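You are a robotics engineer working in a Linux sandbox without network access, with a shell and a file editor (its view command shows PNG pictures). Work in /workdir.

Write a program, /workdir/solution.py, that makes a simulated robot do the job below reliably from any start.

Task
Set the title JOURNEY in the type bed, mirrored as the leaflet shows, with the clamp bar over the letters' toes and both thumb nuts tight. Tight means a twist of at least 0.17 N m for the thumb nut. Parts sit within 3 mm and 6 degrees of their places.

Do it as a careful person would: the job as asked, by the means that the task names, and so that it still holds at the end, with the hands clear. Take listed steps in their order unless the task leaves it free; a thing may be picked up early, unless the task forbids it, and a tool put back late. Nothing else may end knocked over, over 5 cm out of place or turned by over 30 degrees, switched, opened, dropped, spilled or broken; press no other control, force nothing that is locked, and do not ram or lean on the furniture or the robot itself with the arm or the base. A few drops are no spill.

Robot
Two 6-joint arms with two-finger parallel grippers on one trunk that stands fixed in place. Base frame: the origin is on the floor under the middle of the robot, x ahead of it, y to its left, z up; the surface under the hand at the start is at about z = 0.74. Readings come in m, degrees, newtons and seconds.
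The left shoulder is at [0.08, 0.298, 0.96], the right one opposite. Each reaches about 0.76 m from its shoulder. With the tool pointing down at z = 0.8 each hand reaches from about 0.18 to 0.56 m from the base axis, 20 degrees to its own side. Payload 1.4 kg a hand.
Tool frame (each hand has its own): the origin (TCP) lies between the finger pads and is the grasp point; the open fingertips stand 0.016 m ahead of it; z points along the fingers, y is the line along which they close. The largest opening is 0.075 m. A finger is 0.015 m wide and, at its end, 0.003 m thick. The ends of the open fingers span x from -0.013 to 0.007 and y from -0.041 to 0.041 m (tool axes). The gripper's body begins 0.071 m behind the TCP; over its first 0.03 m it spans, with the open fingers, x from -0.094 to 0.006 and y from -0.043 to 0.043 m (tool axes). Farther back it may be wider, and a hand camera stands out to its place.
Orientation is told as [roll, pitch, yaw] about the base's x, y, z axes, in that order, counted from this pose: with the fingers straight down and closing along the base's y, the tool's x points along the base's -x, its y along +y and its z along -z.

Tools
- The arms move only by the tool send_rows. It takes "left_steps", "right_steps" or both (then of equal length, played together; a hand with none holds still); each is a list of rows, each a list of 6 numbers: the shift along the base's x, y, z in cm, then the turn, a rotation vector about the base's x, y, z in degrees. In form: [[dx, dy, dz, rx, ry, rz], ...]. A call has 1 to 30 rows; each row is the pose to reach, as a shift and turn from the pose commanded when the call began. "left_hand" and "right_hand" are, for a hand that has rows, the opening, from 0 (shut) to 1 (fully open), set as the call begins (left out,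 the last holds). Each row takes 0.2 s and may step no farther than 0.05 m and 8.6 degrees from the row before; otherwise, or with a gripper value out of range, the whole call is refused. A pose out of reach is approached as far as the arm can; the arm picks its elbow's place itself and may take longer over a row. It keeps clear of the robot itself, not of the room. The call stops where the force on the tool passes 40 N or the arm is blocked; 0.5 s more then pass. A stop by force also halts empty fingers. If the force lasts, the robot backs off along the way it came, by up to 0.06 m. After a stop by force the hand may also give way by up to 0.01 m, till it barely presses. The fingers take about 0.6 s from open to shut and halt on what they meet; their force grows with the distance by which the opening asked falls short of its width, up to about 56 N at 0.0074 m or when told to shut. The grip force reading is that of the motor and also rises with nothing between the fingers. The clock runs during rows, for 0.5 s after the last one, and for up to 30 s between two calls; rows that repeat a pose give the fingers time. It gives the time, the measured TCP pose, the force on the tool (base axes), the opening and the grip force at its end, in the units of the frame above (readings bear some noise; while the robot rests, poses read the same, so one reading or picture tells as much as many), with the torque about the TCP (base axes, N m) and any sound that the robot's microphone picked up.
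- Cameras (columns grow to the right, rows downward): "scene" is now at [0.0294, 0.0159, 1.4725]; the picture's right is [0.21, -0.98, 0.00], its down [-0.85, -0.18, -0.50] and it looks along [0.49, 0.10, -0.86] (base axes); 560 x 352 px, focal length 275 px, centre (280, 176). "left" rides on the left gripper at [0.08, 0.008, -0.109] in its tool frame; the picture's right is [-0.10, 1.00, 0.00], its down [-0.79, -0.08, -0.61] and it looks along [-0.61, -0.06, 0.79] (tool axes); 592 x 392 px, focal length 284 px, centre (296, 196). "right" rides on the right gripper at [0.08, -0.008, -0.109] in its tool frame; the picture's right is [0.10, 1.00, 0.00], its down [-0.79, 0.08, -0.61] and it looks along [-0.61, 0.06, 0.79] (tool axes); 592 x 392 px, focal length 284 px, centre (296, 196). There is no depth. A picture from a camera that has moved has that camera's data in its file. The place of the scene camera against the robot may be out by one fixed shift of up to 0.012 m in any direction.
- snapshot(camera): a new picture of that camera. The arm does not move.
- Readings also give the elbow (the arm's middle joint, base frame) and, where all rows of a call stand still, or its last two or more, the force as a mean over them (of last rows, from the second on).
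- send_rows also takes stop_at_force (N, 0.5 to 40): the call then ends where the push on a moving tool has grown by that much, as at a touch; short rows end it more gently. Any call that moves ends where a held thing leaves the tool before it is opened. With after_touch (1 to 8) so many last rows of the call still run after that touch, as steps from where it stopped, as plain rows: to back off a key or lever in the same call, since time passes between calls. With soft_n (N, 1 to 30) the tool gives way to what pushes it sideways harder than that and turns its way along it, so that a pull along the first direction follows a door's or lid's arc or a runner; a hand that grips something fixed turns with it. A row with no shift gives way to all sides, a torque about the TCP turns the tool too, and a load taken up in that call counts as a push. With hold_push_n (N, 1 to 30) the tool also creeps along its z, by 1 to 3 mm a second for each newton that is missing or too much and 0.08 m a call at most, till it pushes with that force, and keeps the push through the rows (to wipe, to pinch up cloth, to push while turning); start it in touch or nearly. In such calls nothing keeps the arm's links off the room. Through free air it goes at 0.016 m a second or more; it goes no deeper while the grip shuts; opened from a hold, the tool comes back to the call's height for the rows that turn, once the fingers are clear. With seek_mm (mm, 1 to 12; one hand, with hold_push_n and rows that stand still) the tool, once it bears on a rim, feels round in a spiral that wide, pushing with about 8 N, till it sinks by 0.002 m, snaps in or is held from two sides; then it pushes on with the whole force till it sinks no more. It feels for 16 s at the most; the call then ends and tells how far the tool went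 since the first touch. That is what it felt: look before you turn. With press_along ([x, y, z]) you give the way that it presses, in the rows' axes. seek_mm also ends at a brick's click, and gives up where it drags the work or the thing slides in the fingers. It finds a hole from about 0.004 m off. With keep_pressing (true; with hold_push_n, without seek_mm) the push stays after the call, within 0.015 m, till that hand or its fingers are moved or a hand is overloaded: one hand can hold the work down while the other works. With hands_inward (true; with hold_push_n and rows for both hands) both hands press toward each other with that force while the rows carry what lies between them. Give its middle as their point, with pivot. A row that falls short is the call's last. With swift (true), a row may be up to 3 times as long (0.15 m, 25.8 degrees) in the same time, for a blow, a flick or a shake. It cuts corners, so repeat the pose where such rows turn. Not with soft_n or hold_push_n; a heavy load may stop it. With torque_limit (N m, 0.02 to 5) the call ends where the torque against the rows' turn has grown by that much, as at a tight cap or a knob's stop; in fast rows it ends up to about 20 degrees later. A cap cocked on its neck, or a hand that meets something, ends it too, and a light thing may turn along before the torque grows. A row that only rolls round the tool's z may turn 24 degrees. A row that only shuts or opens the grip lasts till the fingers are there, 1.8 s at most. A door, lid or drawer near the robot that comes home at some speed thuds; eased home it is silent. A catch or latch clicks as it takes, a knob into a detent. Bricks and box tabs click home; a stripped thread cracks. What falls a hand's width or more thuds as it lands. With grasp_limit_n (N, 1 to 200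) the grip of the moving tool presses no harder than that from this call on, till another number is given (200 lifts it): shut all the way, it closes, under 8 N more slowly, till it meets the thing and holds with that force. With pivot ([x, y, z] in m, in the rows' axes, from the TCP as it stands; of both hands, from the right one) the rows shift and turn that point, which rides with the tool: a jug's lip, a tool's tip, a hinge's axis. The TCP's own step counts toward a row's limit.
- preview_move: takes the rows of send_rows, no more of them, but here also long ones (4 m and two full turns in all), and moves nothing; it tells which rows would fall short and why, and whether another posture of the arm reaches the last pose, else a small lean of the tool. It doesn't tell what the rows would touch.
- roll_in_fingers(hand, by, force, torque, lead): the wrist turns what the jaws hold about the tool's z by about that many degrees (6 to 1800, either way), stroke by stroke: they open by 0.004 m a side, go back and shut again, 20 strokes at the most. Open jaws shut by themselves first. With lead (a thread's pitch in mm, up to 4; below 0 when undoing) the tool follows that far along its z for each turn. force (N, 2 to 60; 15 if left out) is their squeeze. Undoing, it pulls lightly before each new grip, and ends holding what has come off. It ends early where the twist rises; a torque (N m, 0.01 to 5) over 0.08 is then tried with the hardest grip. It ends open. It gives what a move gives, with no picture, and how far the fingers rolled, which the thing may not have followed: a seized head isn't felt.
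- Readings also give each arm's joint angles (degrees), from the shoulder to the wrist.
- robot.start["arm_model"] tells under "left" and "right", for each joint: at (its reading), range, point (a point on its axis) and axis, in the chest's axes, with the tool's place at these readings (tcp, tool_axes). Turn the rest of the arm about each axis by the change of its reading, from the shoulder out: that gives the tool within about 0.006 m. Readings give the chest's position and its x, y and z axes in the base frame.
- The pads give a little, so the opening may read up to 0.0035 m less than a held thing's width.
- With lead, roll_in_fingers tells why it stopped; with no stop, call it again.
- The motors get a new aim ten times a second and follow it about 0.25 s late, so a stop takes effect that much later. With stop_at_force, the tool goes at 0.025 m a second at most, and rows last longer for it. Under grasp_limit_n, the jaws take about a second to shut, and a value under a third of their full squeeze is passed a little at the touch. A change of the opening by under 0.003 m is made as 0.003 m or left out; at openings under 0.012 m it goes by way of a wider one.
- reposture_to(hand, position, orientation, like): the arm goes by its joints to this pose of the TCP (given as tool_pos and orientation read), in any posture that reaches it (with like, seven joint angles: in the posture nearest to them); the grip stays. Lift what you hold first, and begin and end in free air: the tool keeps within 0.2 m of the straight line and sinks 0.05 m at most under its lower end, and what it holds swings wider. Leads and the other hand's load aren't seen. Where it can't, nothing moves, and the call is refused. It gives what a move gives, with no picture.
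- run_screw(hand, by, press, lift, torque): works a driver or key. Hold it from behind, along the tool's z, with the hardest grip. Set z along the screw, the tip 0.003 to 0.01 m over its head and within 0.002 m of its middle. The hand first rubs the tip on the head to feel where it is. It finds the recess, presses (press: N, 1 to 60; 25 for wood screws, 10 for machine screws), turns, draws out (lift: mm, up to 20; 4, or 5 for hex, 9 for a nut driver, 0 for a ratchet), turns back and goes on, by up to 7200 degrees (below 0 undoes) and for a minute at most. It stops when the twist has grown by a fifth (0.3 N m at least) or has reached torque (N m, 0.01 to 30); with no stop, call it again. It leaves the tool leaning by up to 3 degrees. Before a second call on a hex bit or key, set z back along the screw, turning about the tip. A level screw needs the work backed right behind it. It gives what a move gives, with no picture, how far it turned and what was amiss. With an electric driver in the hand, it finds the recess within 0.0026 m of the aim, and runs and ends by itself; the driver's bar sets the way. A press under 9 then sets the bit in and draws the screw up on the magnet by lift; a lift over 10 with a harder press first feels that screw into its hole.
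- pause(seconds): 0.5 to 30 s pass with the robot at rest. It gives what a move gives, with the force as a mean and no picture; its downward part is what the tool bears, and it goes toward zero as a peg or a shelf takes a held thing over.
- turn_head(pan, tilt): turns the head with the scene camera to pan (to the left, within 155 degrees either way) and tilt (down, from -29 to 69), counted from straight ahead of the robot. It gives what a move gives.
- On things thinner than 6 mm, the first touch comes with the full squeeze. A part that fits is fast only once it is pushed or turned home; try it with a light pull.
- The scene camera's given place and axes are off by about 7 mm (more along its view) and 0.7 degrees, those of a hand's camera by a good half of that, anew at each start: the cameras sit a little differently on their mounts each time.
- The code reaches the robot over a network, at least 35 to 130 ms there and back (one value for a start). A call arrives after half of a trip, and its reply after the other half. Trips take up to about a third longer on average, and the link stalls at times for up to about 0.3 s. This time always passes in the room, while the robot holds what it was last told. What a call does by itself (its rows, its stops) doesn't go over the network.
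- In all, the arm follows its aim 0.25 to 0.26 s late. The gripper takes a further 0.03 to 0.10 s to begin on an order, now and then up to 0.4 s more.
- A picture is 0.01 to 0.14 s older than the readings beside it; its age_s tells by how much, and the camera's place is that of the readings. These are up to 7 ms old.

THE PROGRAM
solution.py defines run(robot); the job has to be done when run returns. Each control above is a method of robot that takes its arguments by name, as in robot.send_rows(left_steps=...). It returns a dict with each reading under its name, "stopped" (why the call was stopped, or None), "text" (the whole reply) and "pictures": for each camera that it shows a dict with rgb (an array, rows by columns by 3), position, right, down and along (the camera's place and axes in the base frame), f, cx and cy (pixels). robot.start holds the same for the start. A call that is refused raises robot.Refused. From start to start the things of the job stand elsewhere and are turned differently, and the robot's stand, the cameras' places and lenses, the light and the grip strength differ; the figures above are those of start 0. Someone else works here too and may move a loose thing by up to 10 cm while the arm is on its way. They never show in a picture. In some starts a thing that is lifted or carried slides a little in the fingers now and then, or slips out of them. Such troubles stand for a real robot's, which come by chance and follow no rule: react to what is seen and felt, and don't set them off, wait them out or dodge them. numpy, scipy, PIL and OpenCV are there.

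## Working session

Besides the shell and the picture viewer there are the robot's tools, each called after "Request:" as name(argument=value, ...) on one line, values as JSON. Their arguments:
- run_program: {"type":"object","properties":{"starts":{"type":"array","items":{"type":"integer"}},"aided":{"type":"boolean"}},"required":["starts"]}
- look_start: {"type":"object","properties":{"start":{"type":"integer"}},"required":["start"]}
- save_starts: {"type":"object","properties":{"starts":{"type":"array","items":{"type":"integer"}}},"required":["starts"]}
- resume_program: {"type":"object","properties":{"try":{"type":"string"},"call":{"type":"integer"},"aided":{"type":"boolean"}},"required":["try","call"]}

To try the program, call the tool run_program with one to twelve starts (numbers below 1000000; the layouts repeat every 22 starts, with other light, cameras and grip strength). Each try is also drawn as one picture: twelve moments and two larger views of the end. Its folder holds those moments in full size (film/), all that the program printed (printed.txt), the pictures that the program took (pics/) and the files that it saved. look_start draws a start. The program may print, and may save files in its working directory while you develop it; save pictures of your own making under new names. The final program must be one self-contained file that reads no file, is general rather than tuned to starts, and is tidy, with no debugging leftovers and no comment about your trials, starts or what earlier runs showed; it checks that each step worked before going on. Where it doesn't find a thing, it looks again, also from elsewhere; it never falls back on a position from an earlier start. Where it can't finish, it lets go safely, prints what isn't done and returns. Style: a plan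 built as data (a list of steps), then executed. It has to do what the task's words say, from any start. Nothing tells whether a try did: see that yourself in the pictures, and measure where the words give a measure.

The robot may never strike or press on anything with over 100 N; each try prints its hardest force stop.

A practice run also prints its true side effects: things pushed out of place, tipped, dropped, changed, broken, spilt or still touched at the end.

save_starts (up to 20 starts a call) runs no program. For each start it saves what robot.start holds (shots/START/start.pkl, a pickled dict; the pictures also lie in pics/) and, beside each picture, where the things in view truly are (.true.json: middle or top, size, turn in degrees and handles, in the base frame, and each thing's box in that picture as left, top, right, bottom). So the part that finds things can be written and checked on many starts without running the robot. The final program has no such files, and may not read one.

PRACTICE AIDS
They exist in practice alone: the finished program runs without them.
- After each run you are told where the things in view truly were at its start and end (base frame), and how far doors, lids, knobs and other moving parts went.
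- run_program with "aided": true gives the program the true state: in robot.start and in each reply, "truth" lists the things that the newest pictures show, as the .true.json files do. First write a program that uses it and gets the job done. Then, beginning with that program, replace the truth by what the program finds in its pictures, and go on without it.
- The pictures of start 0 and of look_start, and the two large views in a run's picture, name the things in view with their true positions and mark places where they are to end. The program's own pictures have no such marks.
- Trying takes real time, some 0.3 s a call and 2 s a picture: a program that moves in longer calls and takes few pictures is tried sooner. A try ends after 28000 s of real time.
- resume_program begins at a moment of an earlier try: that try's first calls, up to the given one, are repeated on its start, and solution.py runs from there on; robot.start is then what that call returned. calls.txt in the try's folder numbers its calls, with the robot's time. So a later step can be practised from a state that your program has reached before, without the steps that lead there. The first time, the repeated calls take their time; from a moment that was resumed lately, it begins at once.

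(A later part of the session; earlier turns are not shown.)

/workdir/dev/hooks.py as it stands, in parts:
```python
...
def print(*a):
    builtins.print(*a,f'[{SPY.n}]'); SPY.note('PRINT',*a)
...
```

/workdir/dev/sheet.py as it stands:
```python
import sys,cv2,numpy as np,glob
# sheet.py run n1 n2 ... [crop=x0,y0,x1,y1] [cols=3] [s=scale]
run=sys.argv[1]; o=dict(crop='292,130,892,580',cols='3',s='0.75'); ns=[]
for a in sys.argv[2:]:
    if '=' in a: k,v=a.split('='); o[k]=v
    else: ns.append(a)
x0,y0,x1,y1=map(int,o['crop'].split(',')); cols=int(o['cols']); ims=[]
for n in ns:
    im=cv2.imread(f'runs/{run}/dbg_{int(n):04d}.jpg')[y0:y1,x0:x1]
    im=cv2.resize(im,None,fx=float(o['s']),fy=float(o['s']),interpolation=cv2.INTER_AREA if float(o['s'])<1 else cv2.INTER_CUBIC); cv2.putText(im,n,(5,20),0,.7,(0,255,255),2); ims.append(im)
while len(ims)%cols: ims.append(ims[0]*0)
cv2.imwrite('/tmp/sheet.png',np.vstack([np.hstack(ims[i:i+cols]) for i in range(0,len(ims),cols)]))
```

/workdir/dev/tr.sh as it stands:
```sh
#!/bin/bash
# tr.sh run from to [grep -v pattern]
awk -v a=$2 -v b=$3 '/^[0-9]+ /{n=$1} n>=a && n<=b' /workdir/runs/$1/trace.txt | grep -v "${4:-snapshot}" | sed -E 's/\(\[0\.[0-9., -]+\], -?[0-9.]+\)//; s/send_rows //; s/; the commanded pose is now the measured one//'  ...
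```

```bash
cd /workdir; W=150 dev/tr.sh 036_start91 431 461 | tail -48; ls runs/036_start91/dbg_04[0-7]*; python3 dev/sheet.py 036_start91 $(ls runs/036_start91/dbg_04[2-6]*.jpg | sed -E 's/.*dbg_0*([0-9]+).jpg/\1/' | awk '$1>=420 && $1<=468' | tail -12) cols=4 s=0.6
```

```text
431 5r[0.16, -0.35, -2.18, 0.02, -0.07, 0.15] [0.3432, 0.1651, 0.7677] [-0.3, 0.5, -0.8] 0.0364 
432 2r[-0.07, 0.03, 0.01, 0.08, -0.03, 0.25] [0.3419, 0.1647, 0.767] [0.5, 0.6, -1.2] 0.0364 
433 2r[0.02, 0.06, 0.06, 0.13, 0.06, -0.04] [0.3419, 0.1655, 0.7667] [0.0, 0.2, 0.2] 0.0364 
   # reach miss [-0.1, -0.1, 0.1, -0.3, -0.1, -1.1] lag [0.2, 0.3, -0.0, -1.2, 0.8, 0.7]
434 3r[0.0, 0.0, 0.0, 0.0, 0.0, 0.0] grasp_limit_n=25 left_hand=0.0 [0.3409, 0.1657, 0.7665] [-0.6, -1.1, -0.4] 0.0253 
435 4r[-0.01, -0.04, 3.53, -0.16, -0.11, 0.09] [0.3394, 0.1659, 0.7995] [-0.4, 0.7, -1.1] 0.0252 
   # load N 0.87 change [-0.1, 0.8, -0.0, -1.2, -0.0, -1.4] gap 25.2 z 782.9 [0.339, 0.163, 0.784]
437 18r[3.04, -25.39, 2.37, -0.03, -4.6, 68.46] [0.3713, -0.087, 0.8289] [-0.9, 0.6, -0.4] 0.0252 
438 2r[0.0, -0.01, -0.71, 0.0, 0.0, 0.0] [0.3724, -0.0885, 0.8235] [0.0, 0.2, -0.2] 0.0252 
439 2r[-0.1, 0.03, -0.29, 0.37, 0.21, 0.12] [0.3707, -0.0877, 0.8176] [0.1, 0.0, -1.4] 0.0252 
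   # reach miss [0.3, 0.4, 0.2, -0.3, 0.4, -1.8] lag [0.1, -0.2, -0.1, -0.6, -0.2, -1.2]
   # load N 0.82 change [-0.1, -0.1, -0.2, 0.4, -0.0, -0.6] gap 25.2 z 801.1 [0.371, -0.088, 0.8]
   # bed True 0.82 [353.2, -79.4, 739.8] -178.13 0.04  ('load in bed', [-0.4, -0.2, 0.4, -16.6, 10.4, 49.8])
441 3r[0.07, -0.05, -0.94, -0.34, -0.21, -0.4] [0.3707, -0.0889, 0.8087] [0.8, -0.4, 1.0] 0.0252 
   # reach miss [0.1, -0.2, 0.1, -0.7, -0.7, 0.5] lag [-0.1, 0.0, -0.1, 0.1, 0.5, -1.7]
   # load N 0.82 change [-0.1, 0.0, -0.1, 0.1, 0.0, -0.1] gap 25.2 z 792.4 [0.371, -0.09, 0.791]
   # bed True 0.81 [353.1, -79.3, 739.9] -178.13 0.05  ('load in bed', [-0.2, 0.1, 0.2, -16.7, 11.8, 41.0])
443 2r[0.05, 0.06, -0.32, -0.17, 0.11, -0.13] [0.3709, -0.0886, 0.8039] [2.1, -3.1, -0.1] 0.0252 
   # reach miss [0.0, -0.1, 0.1, -0.5, -0.5, -0.2] lag [-0.0, 0.1, -0.1, 0.4, 0.8, -0.1]
444 7r[0.0, 0.0, -1.59, 0.0, 0.0, 0.0] [0.3712, -0.0882, 0.7911] [-0.3, 0.6, 0.0] 0.0252 
   # held [0.2, 0.4, 0.0, -17.2, 11.2, 23.6] lag [0.2, 0.4, -0.1, 0.1, 0.4, -3.2]
445 4r[0.0, 0.0, -0.86, 0.0, 0.0, 0.0] [0.3717, -0.09, 0.7824] [-1.8, 2.4, 0.7] 0.0252 
   # held [0.4, 0.5, -0.0, -17.6, 13.1, 14.9] lag [0.4, 0.5, -0.0, -0.4, 2.2, -3.1]
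446 1r[0.04, -0.22, 0.26, -0.39, -0.5, 0.04] [0.3715, -0.0906, 0.7815] [-1.5, 2.5, -0.9] 0.0253 
447 8r[0.03, -0.94, -1.1, 0.0, 0.0, 0.0] [0.3716, -0.0928, 0.7814] [1.4, -0.3, 5.0] 0.0252 
   # held [-0.9, 0.2, 0.0, -17.3, 15.3, 13.6] lag [-1.3, -0.3, -0.1, 0.4, -6.6, -10.5]
448 1r[-0.04, 0.66, 1.15, 1.3, 0.33, 0.05] [0.3716, -0.0911, 0.7821] [1.6, -3.1, 0.9] 0.0252 
449 3r[0.04, -1.1, 0.0, 0.0, 0.0, 0.0] [0.3715, -0.0942, 0.7836] [-1.0, 2.7, 0.0] 0.0252 
450 5r[-0.07, 2.2, 0.0, 0.0, 0.0, 0.0] [0.3725, -0.0887, 0.7818] [0.9, -1.7, 0.1] 0.0252 
451 3r[0.04, -1.1, 0.0, 0.0, 0.0, 0.0] [0.3721, -0.0921, 0.7833] [-1.5, 1.5, 0.3] 0.0252 
   # caught True
452 4r[-0.9, -0.03, -0.0, 0.0, 0.0, 0.0] [0.3698, -0.0923, 0.7817] [1.5, -0.2, 0.5] 0.0252 
   # held [-0.6, 0.9, 0.3, -15.8, 14.9, 14.1] lag [0.3, 0.8, -0.2, -7.2, -0.8, 0.7]
453 2r[-0.3, -0.01, -0.0, 0.0, 0.0, 0.0] [0.3692, -0.0925, 0.7821] [1.8, -0.7, 0.3] 0.0252 
   # held [-0.5, 1.5, 0.4, -15.5, 15.0, 14.5] lag [0.4, 1.4, -0.3, -9.6, -0.7, 0.3]
454 3r[0.01, -0.4, -0.5, 0.0, 0.0, 0.0] [0.3692, -0.093, 0.782] [0.3, 2.2, 1.3] 0.0252 
   # held [-1.1, 1.5, 0.4, -15.4, 15.3, 14.3] lag [-0.2, 1.3, -0.3, -9.5, -4.2, -4.6]
455 1r[0.95, 0.42, 0.26, 0.22, -1.31, 0.26] [0.3712, -0.0919, 0.7818] [-2.9, 4.2, -0.2] 0.0252 
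456 3r[0.0, 0.0, 0.0, 0.0, 0.0, 0.0] left_hand=0.483 [0.3708, -0.0926, 0.7821] [-1.1, 0.2, 0.9] 0.0362 
457 5r[-0.83, -0.04, 4.6, 0.17, -0.35, 0.04] [0.3627, -0.0926, 0.8222] [1.1, -0.7, -0.8] 0.0362 
   # bed True 0.82 [353.5, -79.6, 740.3] -178.18 0.15  
   # part N [-0.1, -1.3, 0.7, 1.0, 0.0, 1.8] 0.93
   # STEP 11 check the row
459 30r[-10.21, 61.28, 12.02, -8.08, 10.5, 49.04] [0.2584, 0.5188, 0.9452] [2.0, 1.1, 0.7] 0.0362 
460 4r[-3.89, 1.06, 0.38, -0.78, -0.44, 3.55] [0.2208, 0.5293, 0.9497] [0.9, 1.8, 0.4] 0.0362 
461 15r[16.7, 22.42, -7.38, -0.38, -0.46, 87.89] [0.3861, -0.3053, 0.8779] [1.1, 1.1, -0.4] 0.0189 
runs/036_start91/dbg_0403.jpg
runs/036_start91/dbg_0406.jpg
runs/036_start91/dbg_0408.jpg
runs/036_start91/dbg_0425.jpg
runs/036_start91/dbg_0428.jpg
runs/036_start91/dbg_0436.jpg
runs/036_start91/dbg_0440.jpg
runs/036_start91/dbg_0442.jpg
runs/036_start91/dbg_0458.jpg
runs/036_start91/dbg_0463.jpg
runs/036_start91/dbg_0466.jpg
runs/036_start91/dbg_0468.jpg
runs/036_start91/dbg_0475.jpg
runs/036_start91/dbg_0477.jpg
```

View /tmp/sheet.png

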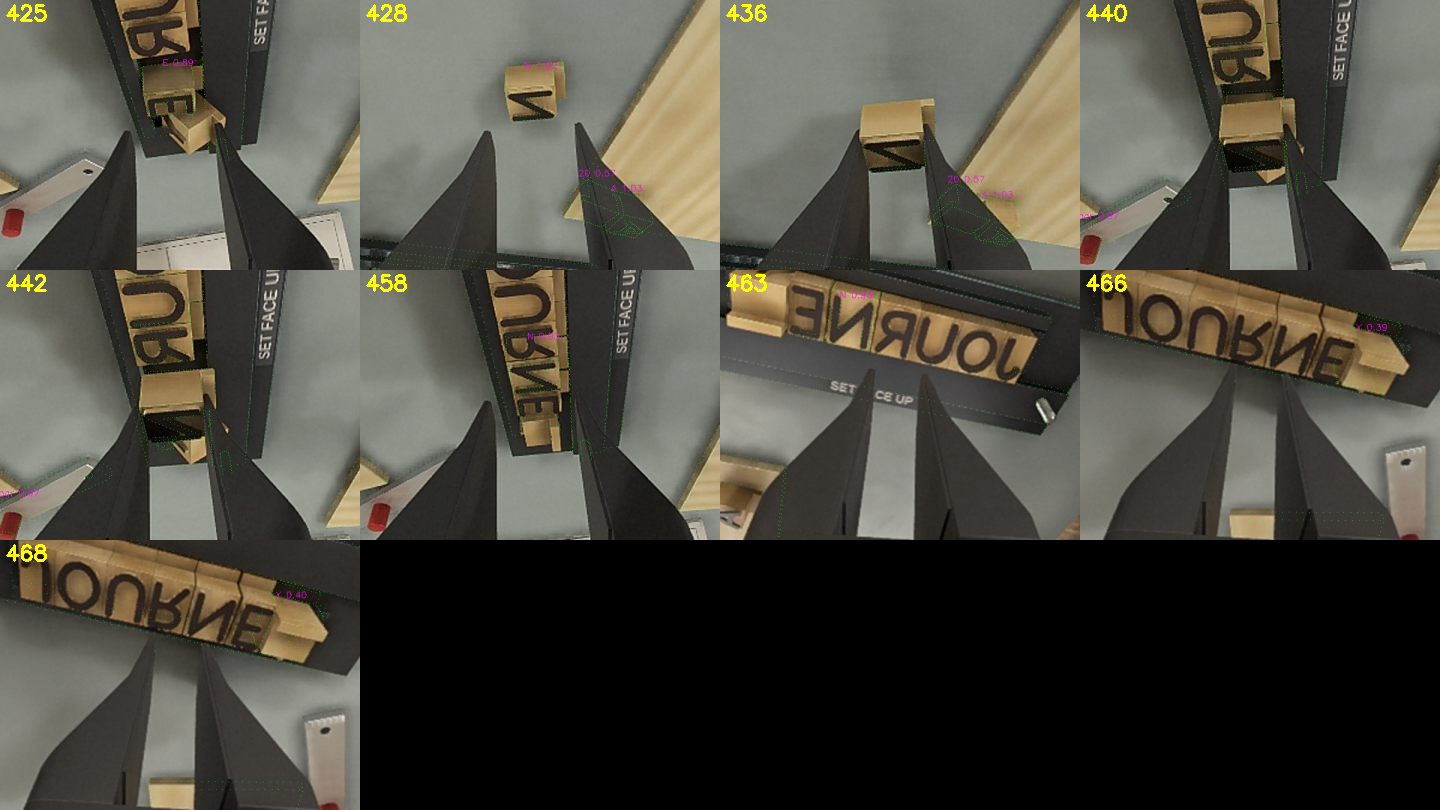

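```bash
cd /workdir; W=150 dev/tr.sh 036_start91 403 425 | tail -42; python3 dev/sheet.py 036_start91 406 408 425 cols=3 s=0.8
```

```text
   # load E 0.88 change [-0.1, 0.8, 0.1, -1.3, 0.0, 1.1] gap 25.0 z 785.0 [0.296, 0.226, 0.786]
404 20r[8.64, -30.97, 2.34, 0.05, -0.89, -42.2] [0.3812, -0.0876, 0.8284] [-1.1, 0.7, 0.9] 0.025 
405 2r[0.0, -0.01, -0.68, -0.0, -0.0, -0.0] [0.3817, -0.0878, 0.8218] [-1.3, 0.6, -0.3] 0.025 
   # reach miss [0.1, -0.3, 0.2, 0.5, 0.4, 1.1] lag [-0.1, 0.3, -0.2, -0.4, -0.4, -1.1]
   # load E 0.9 change [-0.1, 0.1, -0.1, -0.0, -0.1, -0.0] gap 25.0 z 803.8 [0.386, -0.089, 0.803]
   # bed True 0.83 [353.4, -79.0, 740.0] -177.94 0.08  ('load in bed', [-0.1, 0.2, 0.1, -32.0, 11.4, 52.3])
407 3r[-0.06, 0.03, -1.19, -0.14, 0.19, -0.11] [0.3816, -0.0884, 0.8119] [0.1, -0.4, -0.4] 0.025 
   # reach miss [0.0, -0.2, -0.0, 0.5, -0.9, 2.0] lag [-0.2, 0.4, -0.1, -1.0, 0.5, -3.1]
   # load E 0.9 change [-0.1, -0.0, -0.0, 0.2, 0.0, -0.2] gap 25.0 z 794.1 [0.386, -0.089, 0.793]
   # bed True 0.81 [353.3, -78.7, 740.1] -178.01 0.07  ('load in bed', [-0.1, 0.2, 0.1, -31.7, 12.2, 42.5])
409 3r[-0.03, 0.11, -0.6, -0.06, 0.24, -0.08] [0.3809, -0.0882, 0.805] [-0.5, 1.8, -0.3] 0.025 
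410 2r[0.03, 0.06, 0.06, 0.07, -0.12, 0.06] [0.3813, -0.0878, 0.8051] [0.1, -0.3, 0.1] 0.025 
   # reach miss [-0.0, 0.2, -0.1, 0.0, -0.5, -0.8] lag [-0.1, 0.2, -0.0, -0.7, 1.6, -1.6]
411 6r[0.0, 0.0, -1.44, 0.0, 0.0, 0.0] [0.3814, -0.0873, 0.7918] [-0.2, 0.7, -0.3] 0.025 
   # held [0.0, -0.2, -0.1, -31.2, 11.0, 22.4] lag [-0.1, 0.2, -0.0, -0.8, 1.1, -2.7]
412 3r[0.0, 0.0, -0.74, 0.0, 0.0, 0.0] [0.3818, -0.0873, 0.7878] [-0.4, -1.1, 2.2] 0.025 
   # held [0.2, 0.0, -0.1, -31.6, 11.1, 18.5] lag [0.1, 0.4, 0.1, -1.2, 1.1, -6.1]
413 1r[0.12, -0.11, 0.56, -0.11, -0.36, -0.05] [0.3815, -0.0877, 0.788] [-1.9, 2.5, 0.7] 0.025 
414 8r[0.04, -1.16, -1.1, 0.0, 0.0, 0.0] [0.3824, -0.0923, 0.7837] [0.5, 0.6, 3.8] 0.025 
   # held [-1.2, -0.2, -0.2, -32.0, 15.4, 14.0] lag [-1.4, -0.2, 0.1, -0.2, -6.6, -7.4]
415 1r[0.02, 0.66, 0.84, 1.42, 0.21, -0.07] [0.3831, -0.0905, 0.7843] [2.1, -2.7, -0.6] 0.025 
416 3r[0.04, -1.1, 0.0, 0.0, 0.0, 0.0] [0.3819, -0.093, 0.7846] [-1.0, 4.0, 0.2] 0.025 
417 5r[-0.08, 2.2, 0.0, 0.0, 0.0, 0.0] [0.3823, -0.0882, 0.7837] [0.8, -3.1, 0.2] 0.025 
418 3r[0.04, -1.1, 0.0, 0.0, 0.0, 0.0] [0.3815, -0.092, 0.7868] [-0.6, 2.0, -0.2] 0.025 
   # caught True
419 5r[1.6, 0.06, 0.0, 0.0, 0.0, 0.0] [0.3936, -0.0892, 0.7852] [-0.4, 0.4, -0.5] 0.0253 
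   # held [-2.1, -0.9, -0.5, -43.1, 12.3, 15.2] lag [-0.9, -0.8, 0.3, 4.8, -2.5, -0.5]
420 2r[0.3, 0.01, 0.0, 0.0, 0.0, 0.0] [0.394, -0.0893, 0.7853] [-2.4, 1.9, 0.7] 0.0253 
   # held [-2.3, -1.3, -0.5, -43.3, 12.3, 15.2] lag [-1.0, -1.2, 0.3, 7.4, -2.3, -0.6]
421 3r[0.01, -0.4, -0.5, 0.0, 0.0, 0.0] [0.3939, -0.0902, 0.7851] [-2.5, 1.9, 1.9] 0.0253 
   # held [-2.6, -1.5, -0.6, -43.1, 13.1, 14.9] lag [-1.3, -1.5, 0.4, 7.6, -5.4, -5.4]
422 1r[-0.76, 0.54, 0.34, 1.34, 1.5, -0.36] [0.3928, -0.0903, 0.7853] [2.3, -3.1, 0.9] 0.0253 
423 3r[0.0, 0.0, 0.0, 0.0, 0.0, 0.0] left_hand=0.484 [0.3934, -0.0905, 0.7847] [0.6, -0.5, 0.1] 0.0364 
424 5r[-1.53, -0.21, 4.41, 0.18, -0.08, -0.15] [0.3786, -0.0908, 0.8219] [0.8, -0.6, -1.0] 0.0364 
   # bed True 0.8 [353.5, -79.4, 740.4] -178.1 0.08  
   # part E [0.1, -0.1, -2.5, 1.0, -0.0, 2.1] 0.89
   # STEP 10 set the N
   # plan N [339.8, 167.0, 748.5] w 26.0 tilt 10 grip [3.6, -0.0, 30.9] [-0.2, 0.0, -1.0] drop None
```

View /tmp/sheet.png

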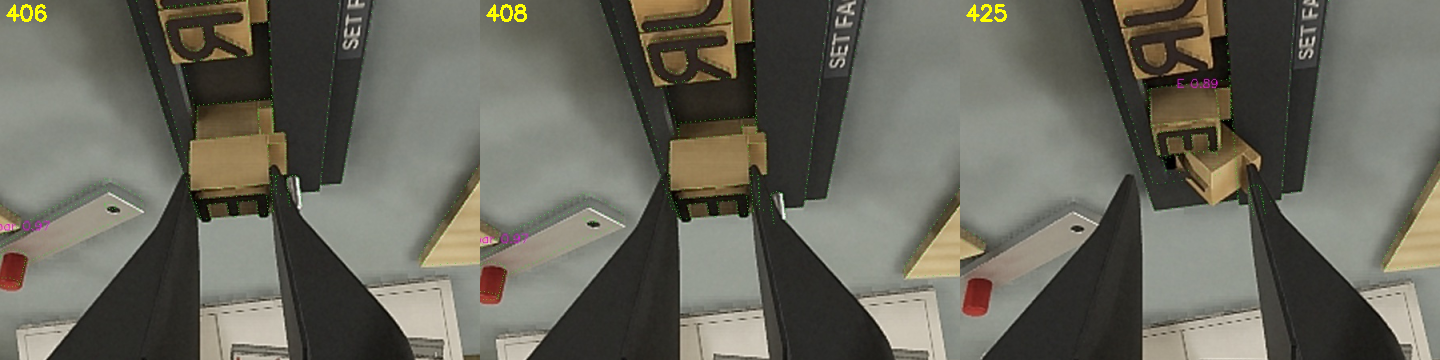

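```bash
cd /workdir; cat > solution.py <<'E'
import numpy as np
def run(robot):
    def show(tag,r):
        T={}
        for cam in ('left','scene'):
            for t in robot.snapshot(camera=cam).get('truth') or []:
                if 'wood' in t['name'] and t['centre'][1]<-.05 and t['centre'][0]>.365: T[str(t['centre'])]=(t['centre'],t.get('size'),t.get('yaw'))
        print(tag,r['left_tool_pos'],r['left_finger_gap'],list(T.values()))
    def go(n,row,**k):
        r=robot.send_rows(left_steps=[[x*min(1,(i+1)/max(1,n-1)) for x in row] for i in range(n)],**k); show(row,r)
    show('start',robot.start)
    go(5,[1.6,.06,0,0,0,0]); go(2,[.3,.01,0,0,0,0]); go(3,[.01,-.4,-.5,0,0,0]); go(1,[-.76,.54,.34,1.34,1.5,-.36]); go(3,[0]*6,left_hand=.484); go(5,[-1.53,-.21,4.41,.18,-.08,-.15])
E
```

```text
(no output)
```

Request:
resume_program(try="036_start91", call=418, aided=true)

```text
start 91: the program ran to its end; ended at 739 s after 20 calls; force stops 0; side effects: none; picture: runs/037_start91/film.png
truly, at the start (base frame, m): type bed middle [0.395, -0.048, 0.758], turned -177.0 degrees; wood letter middle [0.497, 0.14, 0.76], turned -92.0 degrees; wood letter middle [0.274, 0.167, 0.752], turned -133.0 degrees; wood letter middle [0.608, 0.176, 0.757], turned 65.0 degrees; wood letter middle [0.509, 0.258, 0.75], turned -76.0 degrees; wood letter middle [0.34, 0.162, 0.752], turned 113.0 degrees; wood letter middle [0.584, 0.132, 0.76], turned -109.0 degrees; wood letter middle [0.491, 0.064, 0.76], turned 152.0 degrees; clamp bar middle [0.542, -0.253, 0.755], turned 123.0 degrees; thumb nut middle [0.379, -0.331, 0.752], turned 114.0 degrees; thumb nut middle [0.43, -0.377, 0.757], turned 169.0 degrees; spare letter middle [0.433, 0.08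, 0.76], turned -96.0 degrees; spare letter middle [0.497, 0.2, 0.76], turned -87.0 degrees; clamp board middle [0.474, -0.367, 0.744], turned -74.0 degrees; letter board middle [0.5, 0.14, 0.744], turned -90.0 degrees
truly, at the end (base frame, m): type bed middle [0.353, -0.081, 0.758], turned -178.0 degrees; wood letter middle [0.289, -0.095, 0.764], turned -178.0 degrees; wood letter middle [0.308, -0.094, 0.764], turned -178.0 degrees; wood letter middle [0.33, -0.093, 0.764], turned -178.0 degrees; wood letter middle [0.35, -0.093, 0.764], turned -177.0 degrees; wood letter middle [0.392, -0.091, 0.764], turned -179.0 degrees; wood letter middle [0.413, -0.09, 0.764], turned -179.0 degrees; clamp bar middle [0.542, -0.253, 0.755], turned 123.0 degrees; thumb nut middle [0.379, -0.331, 0.752], turned 114.0 degrees; thumb nut middle [0.43, -0.377, 0.757], turned 169.0 degrees; spare letter middle [0.433, 0.08, 0.76], turned -96.0 degrees; letter board middle [0.5, 0.14, 0.744], turned -90.0 degrees; clamp board middle [0.474, -0.367, 0.744], turned -74.0 degrees; spare letter middle [0.497, 0.2, 0.76], turned -87.0 degrees; title leaflet middle [0.766, -0.109, 0.873], turned -80.0 degrees
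start [0.3814, -0.0921, 0.7867] 0.025 [([0.386, -0.092, 0.767], [0.018, 0.032, 0.023], -178.0), ([0.413, -0.09, 0.764], [0.024, 0.032, 0.023], -179.0)]
[1.6, 0.06, 0, 0, 0, 0] [0.3909, -0.0903, 0.7861] 0.025 [([0.393, -0.092, 0.766], [0.018, 0.032, 0.023], -178.0), ([0.413, -0.09, 0.764], [0.024, 0.032, 0.023], -178.0)]
[0.3, 0.01, 0, 0, 0, 0] [0.3913, -0.0905, 0.7855] 0.025 [([0.393, -0.092, 0.766], [0.018, 0.032, 0.023], -178.0), ([0.413, -0.09, 0.764], [0.024, 0.032, 0.023], -178.0)]
[0.01, -0.4, -0.5, 0, 0, 0] [0.3913, -0.0908, 0.7843] 0.025 [([0.393, -0.092, 0.764], [0.018, 0.032, 0.023], -178.0), ([0.413, -0.09, 0.764], [0.024, 0.032, 0.023], -178.0)]
[-0.76, 0.54, 0.34, 1.34, 1.5, -0.36] [0.391, -0.0906, 0.7853] 0.025 [([0.393, -0.091, 0.765], [0.018, 0.032, 0.023], -179.0), ([0.413, -0.09, 0.764], [0.024, 0.032, 0.023], -179.0)]
[0, 0, 0, 0, 0, 0] [0.392, -0.0911, 0.7853] 0.036 [([0.392, -0.091, 0.764], [0.018, 0.032, 0.023], -179.0), ([0.413, -0.09, 0.764], [0.024, 0.032, 0.023], -179.0)]
[-1.53, -0.21, 4.41, 0.18, -0.08, -0.15] [0.3787, -0.0909, 0.8224] 0.036 [([0.392, -0.091, 0.764], [0.018, 0.032, 0.023], -179.0), ([0.413, -0.09, 0.764], [0.024, 0.032, 0.023], -179.0)]
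```

```bash
cd /workdir; ls; wc -l src/*.py; cat src/a_geometry.py src/b_shapes.py
```

```text
build.sh
dev
pics
runs
shots
solution.py
src
src_025
src_028
src_029
src_033
src_034
src_036
start0
summ.py
   158 src/a_geometry.py
   325 src/b_shapes.py
   166 src/c_vision.py
   248 src/d_arm.py
    43 src/e_calibration.py
    66 src/f_overview.py
   187 src/g_finding.py
   243 src/h_bench.py
    77 src/i_grips.py
   210 src/j_handling.py
   363 src/k_steps.py
  2086 total
"""Sets the title JOURNEY in the type bed, lays the clamp bar over the toes and tightens both thumb nuts.

Lengths are in mm, angles in degrees, poses are 4 x 4 matrices in the base frame. Things are found by fitting
edge models of them to the pictures; the job itself is the list PLAN at the end of the file.
"""
import collections
import copy
import functools
import itertools
import math
import typing

import cv2
import numpy as np
from scipy import ndimage, optimize, spatial
from scipy.spatial.transform import Rotation

TITLE = "JOURNEY"
TIGHT = 0.17                    # N m
TABLE = 740.0
TRAVEL_HEIGHT = TABLE + 58      # nothing on the hand or in it travels lower than this
SIDES = {"left": 1, "right": -1}


class Trouble(Exception):
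    """An attempt at a step went wrong; the step may be tried again."""


# ---------------------------------------------------------------- poses

def move(x=0.0, y=0.0, z=0.0):
    return np.array([[1.0, 0, 0, x], [0, 1, 0, y], [0, 0, 1, z], [0, 0, 0, 1]])


def rx(angle):
    c, s = math.cos(math.radians(angle)), math.sin(math.radians(angle))
    return np.array([[1, 0, 0, 0], [0, c, -s, 0], [0, s, c, 0], [0, 0, 0, 1]])


def ry(angle):
    c, s = math.cos(math.radians(angle)), math.sin(math.radians(angle))
    return np.array([[c, 0, s, 0], [0, 1, 0, 0], [-s, 0, c, 0], [0, 0, 0, 1]])


def rz(angle):
    c, s = math.cos(math.radians(angle)), math.sin(math.radians(angle))
    return np.array([[c, -s, 0, 0], [s, c, 0, 0], [0, 0, 1, 0], [0, 0, 0, 1]])


def pose(rotation, place=(0, 0, 0)):
    result = move(*place)
    result[:3, :3] = rotation[:3, :3]
    return result


def inv(frame):
    return pose(frame[:3, :3].T, -frame[:3, 3] @ frame[:3, :3])


def at(frame, points):
    return np.asarray(points, float) @ frame[:3, :3].T + frame[:3, 3]


def at_each(frames, points):
    return points @ frames[..., :3, :3].swapaxes(-1, -2) + frames[..., None, :3, 3]


def nudge(frame, change):
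    """Turns a pose about its own origin by change[:3] and shifts it by change[3:], both in base axes."""
    return pose(cv2.Rodrigues(np.radians(change[:3]))[0] @ frame[:3, :3], frame[:3, 3] + change[3:])


def apart(a, b):
    """The change that nudges b into a."""
    return np.r_[Rotation.from_matrix(a[:3, :3] @ b[:3, :3].T).as_rotvec(degrees=True), a[:3, 3] - b[:3, 3]]


def between(a, b, step, turn=8.0):
    """Poses along the straight way from a to b, each no more than this step and turn from the last."""
    change = apart(b, a)
    count = max(1, math.ceil(max(length(change[:3]) / turn, length(change[3:]) / step)))
    return [nudge(a, change * (i + 1) / count) for i in range(count)]


def length(vectors):
    return np.linalg.norm(vectors, axis=-1)


def unit(vectors):
    vectors = np.asarray(vectors, float)
    return vectors / np.maximum(length(vectors), 1e-12)[..., None]


def angle_between(a, b):
    return np.degrees(np.arccos(np.clip(unit(a) @ unit(b), -1, 1)))


def tilt(frame):
    return math.degrees(math.acos(max(-1.0, min(1.0, frame[2, 2]))))


def heading(frame):
    return math.degrees(math.atan2(frame[1, 0], frame[0, 0]))


def level(frame, height):
    """The same pose, lying flat at this height."""
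    return move(*frame[:2, 3], height) @ rz(heading(frame))


def lean(toward, angle):
    return rz(toward) @ ry(angle) @ rz(-toward)


def belief(degrees, millimetres):
    """The information matrix of a pose that is known this well."""
    return np.diag(np.r_[np.broadcast_to(degrees, 3), np.broadcast_to(millimetres, 3)] ** -2.0)


def disc(radius, step, heights=(0,)):
    ticks = np.arange(-(radius // step), radius // step + 1) * step
    points = np.stack(np.meshgrid(ticks, ticks, heights, indexing="ij"), -1).reshape(-1, 3)
    return points[length(points[:, :2]) <= radius * 1.05]


# ---------------------------------------------------------------- the arms' joints

DOWN = np.diag([-1.0, 1, -1, 1])
JOINT_LOW = np.array([-145.0, -85, 28, -86, 5, -116])       # a little inside the joints' ranges
JOINT_HIGH = np.array([170.0, 115, 152, 86, 175, 116])
JOINT_PLAY = np.array([1.5, 1.5, 8, 1.5, 1.5, 1.5])         # how far past these an aim may still lie


def forward(side, q):
    s = SIDES[side]
    return (move(60, 300 * s, 960) @ rz(-s * q[0]) @ move(20) @ ry(q[1]) @ move(z=264) @ ry(q[2] - 90)
            @ move(245, 0, 60) @ ry(q[3] - 90) @ move(z=-74) @ rx(s * (q[4] - 90)) @ rz(s * q[5])
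            @ move(-44, 0, -166.3) @ DOWN)


def inverse(side, tools):
    """Joint angles for one tool pose or many; beyond the reach the elbow comes out straighter than it can be."""
    s = SIDES[side]
    x, y, z = np.moveaxis(tools[..., :3, :] @ (-44, 0, -166.3, 1) - (60, 300 * s, 960), -1, 0)
    azimuth = np.arctan2(y, x)
    hand = np.moveaxis(tools @ DOWN, (-2, -1), (0, 1))
    ahead = np.cos(azimuth) * hand[0] + np.sin(azimuth) * hand[1]
    across = np.cos(azimuth) * hand[1] - np.sin(azimuth) * hand[0]
    pitch = np.arctan2(ahead[2], hand[2, 2])
    out, up = np.hypot(x, y) - 20 + 74 * np.sin(pitch), z + 74 * np.cos(pitch)
    upper, fore = 264.0, math.hypot(245, 60)
    bend = np.arccos(np.clip((out ** 2 + up ** 2 - upper ** 2 - fore ** 2) / (2 * upper * fore), -1, 1))
    shoulder = np.arctan2(out, up) - np.arctan2(fore * np.sin(bend), upper + fore * np.cos(bend))
    elbow = bend + math.atan2(60, 245)
    return np.degrees(np.stack([-s * azimuth, shoulder, elbow, pitch + np.pi - shoulder - elbow,
                                np.pi / 2 - s * np.arcsin(np.clip(across[2], -1, 1)),
                                s * np.arctan2(across[0], across[1])], -1))

# ---------------------------------------------------------------- models of the things

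class Shape:
    """Edge points for the cameras, and boxes and upright cylinders that hide edges and keep the hand off."""

    def __init__(self, step):
        self.step = step
        self.points, self.tangents, self.outward, self.corners = (np.zeros((0, 3)) for _ in range(4))
        self.boxes, self.cylinders = [], []
        self.marks = []

    def middle(self):
        return (self.corners.min(0) + self.corners.max(0)) / 2

    def radius(self):
        return length(self.corners - self.middle).max()

    def edge(self, points, tangents, outward):
        self.points = np.r_[self.points, points]
        self.tangents = np.r_[self.tangents, np.broadcast_to(unit(tangents), points.shape)]
        self.outward = np.r_[self.outward, np.broadcast_to(unit(outward), points.shape)]

    def line(self, a, b, outward):
        span = np.subtract(b, a)
        count = max(2, round(length(span) / self.step))
        self.edge(a + np.outer((np.arange(count) + 0.5) / count, span), span, outward)

    def ring(self, middle, radius, up, out=1):
        turns = np.linspace(0, 2 * np.pi, max(12, round(2 * np.pi * radius / min(self.step, 2.5))), endpoint=False)
        rays = np.c_[np.cos(turns), np.sin(turns), 0 * turns]
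        self.edge(middle + radius * rays, np.cross((0, 0, 1), rays), rays * out + (0, 0, up))

    def prism(self, outline, axis, low, high, foot=-1):
        """The edges of an anticlockwise outline drawn out along an axis; foot=1 if it stands on another part."""
        def place(point, along):
            return np.roll([along, *point], axis)
        outline = np.array(outline, float)
        spans = np.roll(outline, -1, 0) - outline
        normals = unit(np.c_[spans[:, 1], -spans[:, 0]])
        for point, span, normal, before in zip(outline, spans, normals, np.roll(normals, 1, 0)):
            self.line(place(point, high), place(point + span, high), place(normal, 1))
            self.line(place(point, low), place(point + span, low), place(normal, foot))
            self.line(place(point, low), place(point, high), place(normal + before, 0))

    def box(self, low, high):
        self.boxes.append(np.sort([low, high], 0).astype(float))
        self.corners = np.r_[self.corners, list(itertools.product(*zip(low, high)))]

    def slab(self, x, y, z, foot=-1):
        self.prism([(x[0], y[0]), (x[1], y[0]), (x[1], y[1]), (x[0], y[1])], 2, *z, foot)
        self.box(*zip(x, y, z))

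    def cylinder(self, x, y, radius, low, high):
        self.cylinders.append((x, y, radius, low, high))
        turns = np.linspace(0, 2 * np.pi, 16, endpoint=False)
        self.corners = np.r_[self.corners, [(x + radius * np.cos(t), y + radius * np.sin(t), z)
                                            for t in turns for z in (low, high)]]

    def distance(self, points):
        """How far points lie outside the solid; below zero inside it."""
        gaps = [np.abs(points - box.mean(0)) - (box[1] - box[0]) / 2 for box in self.boxes]
        gaps += [np.stack([length(points[..., :2] - (x, y)) - radius,
                           np.abs(points[..., 2] - (low + high) / 2) - (high - low) / 2], -1)
                 for x, y, radius, low, high in self.cylinders]
        return np.min([length(np.maximum(gap, 0)) + np.minimum(gap.max(-1), 0) for gap in gaps], 0)

    def hides(self, points, eye):
        sight = eye - points
        sight[np.abs(sight) < 1e-9] = 1e-9
        hidden = np.zeros(len(points), bool)
        for box in self.boxes:
            ends = (box[:, None] - points) / sight
            hidden |= np.maximum(ends.min(0).max(1), 0) < ends.max(0).min(1)
        for x, y, radius, low, high in self.cylinders:
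            off = points[:, :2] - (x, y)
            a, b = (sight[:, :2] ** 2).sum(1), (off * sight[:, :2]).sum(1)
            root = np.sqrt(np.maximum(b * b - a * ((off ** 2).sum(1) - radius ** 2), 0))
            ends = (np.array([[low], [high]]) - points[:, 2]) / sight[:, 2]
            enters = np.maximum(np.maximum((-b - root) / a, ends.min(0)), 0)
            hidden |= enters < np.minimum((root - b) / a, ends.max(0))
        return hidden

    def mark_facing(self, eye):
        return next((mark for mark in self.marks if mark.side * unit(eye - mark.grid.mean(0))[2] > 0.3), None)

    def seen_from(self, eye):
        """The edge points that show from there, the cylinders' outlines among them, and their tangents."""
        parts = [(self.points, self.tangents, self.outward)]
        for x, y, radius, low, high in self.cylinders:
            heights = np.linspace(low, high, 2 + round((high - low) / 2))[1:-1]
            spread = math.acos(min(1.0, radius / max(length(eye[:2] - (x, y)), 1e-6)))
            for turn in math.atan2(eye[1] - y, eye[0] - x) + np.array([-spread, spread]):
                out = np.tile((math.cos(turn), math.sin(turn), 0), (len(heights), 1))
                parts.append((radius * out + (x, y, 0) + np.outer(heights, (0, 0, 1)), out * 0 + (0, 0, 1), out))
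        points, tangents, outward = map(np.vstack, zip(*parts))
        shown = ~self.hides(points + 0.05 * outward, eye)
        if mark := self.mark_facing(eye):
            return np.r_[points[shown], mark.points], np.r_[tangents[shown], mark.tangents]
        return points[shown], tangents[shown]


def arc(x, y, a, b, start, end, count=9):
    turns = np.radians(np.linspace(start, end, count))
    return list(zip(x + a * np.cos(turns), y + b * np.sin(turns)))


# A letter's frame: origin under the middle of its body, y from toe to head, the mirrored glyph on top.
BODY, FACE, HALF_DEPTH, TOE, TOE_HEIGHT, STROKE = 20.5, 23.0, 13.0, 6.0, 4.6, 1.72
WIDTHS = dict(J=16, O=22, U=20, R=20, N=22, E=18, Y=24, A=24, S=18)
STROKES = dict(
    J=[[(1, 1)] + arc(0, -0.37, 1, 0.63, 0, -169)],
    O=[arc(0, 0, 1, 1, 0, 360, 21)],
    U=[[(-1, 1)] + arc(0, -0.35, 1, 0.65, 180, 360) + [(1, 1)]],
    R=[[(-1, -1), (-1, 1)] + arc(0.02, 0.455, 0.84, 0.545, 90, -90) + [(-1, -0.09)], [(-0.08, -0.09), (1, -1)]],
    N=[[(-1, -1), (-1, 1), (1, -1), (1, 1)]],
    E=[[(1, 1), (-1, 1), (-1, -1), (1, -1)], [(-1, 0), (0.5, 0)]],
    Y=[[(-1, 1), (0, -0.1), (1, 1)], [(0, -0.1), (0, -1)]],
    A=[[(-1, -1), (0, 1), (1, -1)], [(-0.7, -0.4), (0.7, -0.4)]],
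    S=[arc(0, 0.5, 1, 0.5, 23, 270) + arc(0, -0.5, 1, 0.5, 90, -159)[1:]])


class Glyph:
    """The outline of a letter's mirrored strokes, and a grid over its face that tells where the ink is."""
    side = 1

    def __init__(self, name):
        half = WIDTHS[name] / 2
        lines = [np.array(stroke) * (3.27 - half, 9.63) for stroke in STROKES[name]]
        self.segments = [pair for line in lines for pair in zip(line, line[1:])]
        rim = []
        for a, b in self.segments:
            along, count = unit(b - a), max(1, round(length(b - a) / 1.8))
            across = np.array([-along[1], along[0]])
            rim += [(a + (b - a) * (i + 0.5) / count + k * STROKE * across, along)
                    for i in range(count) for k in (-1, 1)]
            rim += [(a - STROKE * along, across), (b + STROKE * along, across)]
        points, tangents = map(np.array, zip(*rim))
        outer = self.off_stroke(points) > -0.15
        self.points, self.tangents = np.insert(points[outer], 2, FACE, 1), np.insert(tangents[outer], 2, 0, 1)
        self.grid = np.array(list(itertools.product(np.arange(1 - half, half), np.arange(-12, 13), [FACE])))
        self.ink = self.inked(self.grid[:, :2])

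    def off_stroke(self, points):
        return np.min([length(points - a - np.clip((points - a) @ (b - a) / length(b - a) ** 2, 0, 1)[:, None]
                              * (b - a)) for a, b in self.segments], 0) - STROKE

    def inked(self, points):
        return np.clip(0.5 - self.off_stroke(points), 0, 1)


class Hole:
    """The dark mouth of a nut's bore on its upper or lower side, told in the same way as a glyph."""

    def __init__(self, side, height):
        rim = Shape(2)
        rim.ring((0, 0, height), BORE_RADIUS, side)
        self.side, self.points, self.tangents = side, rim.points, rim.tangents
        self.grid = disc(5.6, 0.8, [height])
        self.ink = np.clip(BORE_RADIUS + 0.5 - length(self.grid[:, :2]), 0, 1)


def letter_shape(width, name=None):
    shape, tip = Shape(2), -HALF_DEPTH - TOE
    shape.prism([(tip, 0), (HALF_DEPTH, 0), (HALF_DEPTH, BODY), (-HALF_DEPTH, BODY), (-HALF_DEPTH, TOE_HEIGHT),
                 (tip, TOE_HEIGHT)], 0, -width / 2, width / 2)
    shape.box((-width / 2, -HALF_DEPTH, 0), (width / 2, HALF_DEPTH, BODY))
    shape.box((-width / 2, tip, 0), (width / 2, -HALF_DEPTH, TOE_HEIGHT))
    shape.corners = np.r_[shape.corners, [(x * (width / 2 - 2), y * 11, FACE) for x in (-1, 1) for y in (-1, 1)]]
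    shape.marks = [Glyph(name)] if name else []
    return shape


# The bed's frame: origin on the table under its middle, x toward the first letter, y toward the rear fence.
FEET, FLOOR, LEDGE_TOP, FENCE_TOP, STUD_TOP = 2.1, 12.0, 17.0, 21.9, 36.0
POCKET_END, REAR, REAR_BACK, STUD_X, STUD_Y = 73.0, 28.1, 35.85, 101.3, -14.27
BAR_THICKNESS, KNOB_RADIUS, KNOB_TOP = 7.7, 7.8, 28.9
NUT_RADIUS, HUB_RADIUS, BORE_RADIUS, HUB_HEIGHT, NUT_HEIGHT = 12.5, 6.6, 3.05, 6.0, 18.0
BOARD_THICKNESS = 8.0


def bed_shape():
    shape, inner, outer = Shape(4), POCKET_END, 79.7
    shape.slab((-117, 117), (-42, 42), (FEET, FLOOR))
    shape.slab((-115.3, 115.3), (-29.1, -5.6), (FLOOR, LEDGE_TOP), 1)
    shape.prism([(-outer, 3.1), (-inner, 3.1), (-inner, REAR), (inner, REAR), (inner, 3.1), (outer, 3.1),
                 (outer, REAR_BACK), (-outer, REAR_BACK)], 2, FLOOR, FENCE_TOP, 1)
    shape.box((-outer, REAR, FLOOR), (outer, REAR_BACK, FENCE_TOP))
    for k in (-1, 1):
        shape.box((k * inner, 3.1, FLOOR), (k * outer, REAR, FENCE_TOP))
        shape.cylinder(k * STUD_X, STUD_Y, 3, LEDGE_TOP, STUD_TOP - 1)
        shape.ring((k * STUD_X, STUD_Y, LEDGE_TOP), 3, 1)
    return shape


def bar_shape():
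    shape = Shape(4)
    shape.slab((-113, 113), (-13.7, 13.7), (0, BAR_THICKNESS))
    shape.cylinder(0, 0, KNOB_RADIUS, BAR_THICKNESS, KNOB_TOP)
    for height in (BAR_THICKNESS, KNOB_TOP):
        shape.ring((0, 0, height), KNOB_RADIUS, 1)
    for k in (-1, 1):
        shape.ring((k * STUD_X, 0, BAR_THICKNESS), 3.5, 1, -1)
    return shape


def nut_shape():
    shape = Shape(2)
    for radius, low, high in ((NUT_RADIUS, HUB_HEIGHT, NUT_HEIGHT), (HUB_RADIUS, 0, HUB_HEIGHT)):
        shape.cylinder(0, 0, radius, low, high)
        shape.ring((0, 0, low), radius, -1)
        shape.ring((0, 0, high), radius, 1)
    shape.marks = [Hole(1, NUT_HEIGHT), Hole(-1, 0)]
    return shape


def board_shape(long, wide):
    shape = Shape(6)
    shape.slab((-long / 2, long / 2), (-wide / 2, wide / 2), (0, BOARD_THICKNESS))
    return shape


BOARDS = {"letter board": (190, 200), "clamp board": (245, 130)}
UNREAD = {f"letter {width} wide": width for width in sorted(set(WIDTHS.values()))}
SHAPES = {"bed": bed_shape(), "bar": bar_shape(), "nut": nut_shape(),
          **{name: board_shape(*size) for name, size in BOARDS.items()},
          **{name: letter_shape(width, name) for name, width in WIDTHS.items()},
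          **{name: letter_shape(width) for name, width in UNREAD.items()}}
LETTERS = {**WIDTHS, **UNREAD}

# The ways in which things can lie on a flat top, upright first.
RESTS = {"nut": [rx(0), ry(90), ry(48), ry(180)], "bar": [rx(0), rx(103), rx(-103)],
         **dict.fromkeys(LETTERS, [rx(0), ry(90), ry(-90), rx(-90), rx(110), rx(180)])}


class Thing:
    def __init__(self, name, frame, score=0.0, evidence=0.0):
        self.name, self.pose, self.score, self.evidence = name, frame, score, evidence

    @property
    def shape(self):
        return SHAPES[self.name]

    @property
    def middle(self):
        return at(self.pose, self.shape.middle)

    def distance(self, points):
        return self.shape.distance(at(inv(self.pose), points))

    def alike_poses(self):
        """All the poses in which the thing would look the same."""
        return [self.pose @ rz(spin) for spin in range(0, 360, {"nut": 10, "bar": 180}.get(self.name, 360))]

    def hides(self, points, eye):
        return self.shape.hides(at(inv(self.pose), points + 2 * unit(eye - points)), at(inv(self.pose), eye))


def floor_at(points, flat_things):
    """The height of the table, or of the flat things on it, under these points."""
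    heights = np.full(np.shape(points)[:-1], TABLE)
    for thing in flat_things:
        local = at(inv(thing.pose), points)[..., :2]
        for low, high in thing.shape.boxes:
            over = ((local > low[:2]) & (local < high[:2])).all(-1)
            heights = np.where(over, np.maximum(heights, thing.pose[2, 3] + high[2]), heights)
    return heights


def resting(shape, rotation, place, height):
    """The pose of a shape so turned, with its middle over a place and its lowest point at a height."""
    middle = at(pose(rotation), shape.middle)
    return pose(rotation, (*(place[:2] - middle[:2]), height - at(pose(rotation), shape.corners)[:, 2].min()))


# ---------------------------------------------------------------- the hand, in its tool frame

TIP, FULL_GAP = 16.0, 75.0
MOUNTS = {"left": move(80.3, 7.6, -109) @ rz(95.61) @ rx(-37.755),
          "right": move(80, -7.9, -109.6) @ rz(84.42) @ rx(-37.755)}


def finger_section(z):
    """A finger's back and front edge along x, and its thickness, at this place along the tool."""
    return (-7 - 0.82 * (TIP - z), np.interp(z, (-12, TIP), (7.3, 6)),
            np.interp(z, (-57, -40, -12, TIP), (25, 18.1, 6.8, 2.75)))


def finger_corners(gap, sign, heights):
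    return [(x, sign * (gap / 2 + y), z) for z in heights for back, front, thick in [finger_section(z)]
            for x, y in ((back, 0), (front, 0), (front, thick), (back, min(thick, 5)))]


def fingers_shape():
    """The edges of the fully open fingers that their own camera sees."""
    shape = Shape(2.5)
    for k in (-1, 1):
        inner = k * FULL_GAP / 2
        fronts = [(front, inner + k * thick, z) for z in (TIP, -12, -40) for _, front, thick in [finger_section(z)]]
        pad = [(6, inner, TIP), (-7, inner, TIP), (finger_section(-20)[0], inner + k, -20)]
        for a, b in itertools.chain(zip(fronts, fronts[1:]), zip(pad, pad[1:]), [(fronts[0], pad[0])]):
            shape.line(a, b, (0, 0, 1))
    return shape


def shut_hand():
    """Points all over the shut fingers, the gripper's body, the wrist and the camera, and the side they open to."""
    points = []
    for z in (16, 13, 10, 7, 4, 0, -6, -14, -24, -36, -50):
        back, front, thick = finger_section(z)
        points += [(x, k * y, z, k) for k in (-1, 1) for y in (0, thick)
                   for x in np.linspace(back, front, 4 if z == TIP or z < 4 else 2)]
    points += [(x, y, -52, np.sign(y) * (abs(y) > 20)) for x in (-96, -72, -48, -20, 7) for y in (-27, -18, 0, 18, 27)]
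    points += [(x, y, z, 0) for x, z in ((-96, -100), (-85, -170), (-5, -170)) for y in (-45, 0, 45)]
    points += [(x, y, z, 0) for x, z in ((97, -96), (111, -114), (80, -140)) for y in (-29, -10, 10, 29)]
    return np.array(points, float)[:, :3], np.outer(np.array(points)[:, 3], (0, 0.5, 0))


HAND, HAND_OPENING = shut_hand()


def hand_points(tools, gaps=FULL_GAP):
    return at_each(tools, HAND + np.asarray(gaps)[..., None, None] * HAND_OPENING)
```

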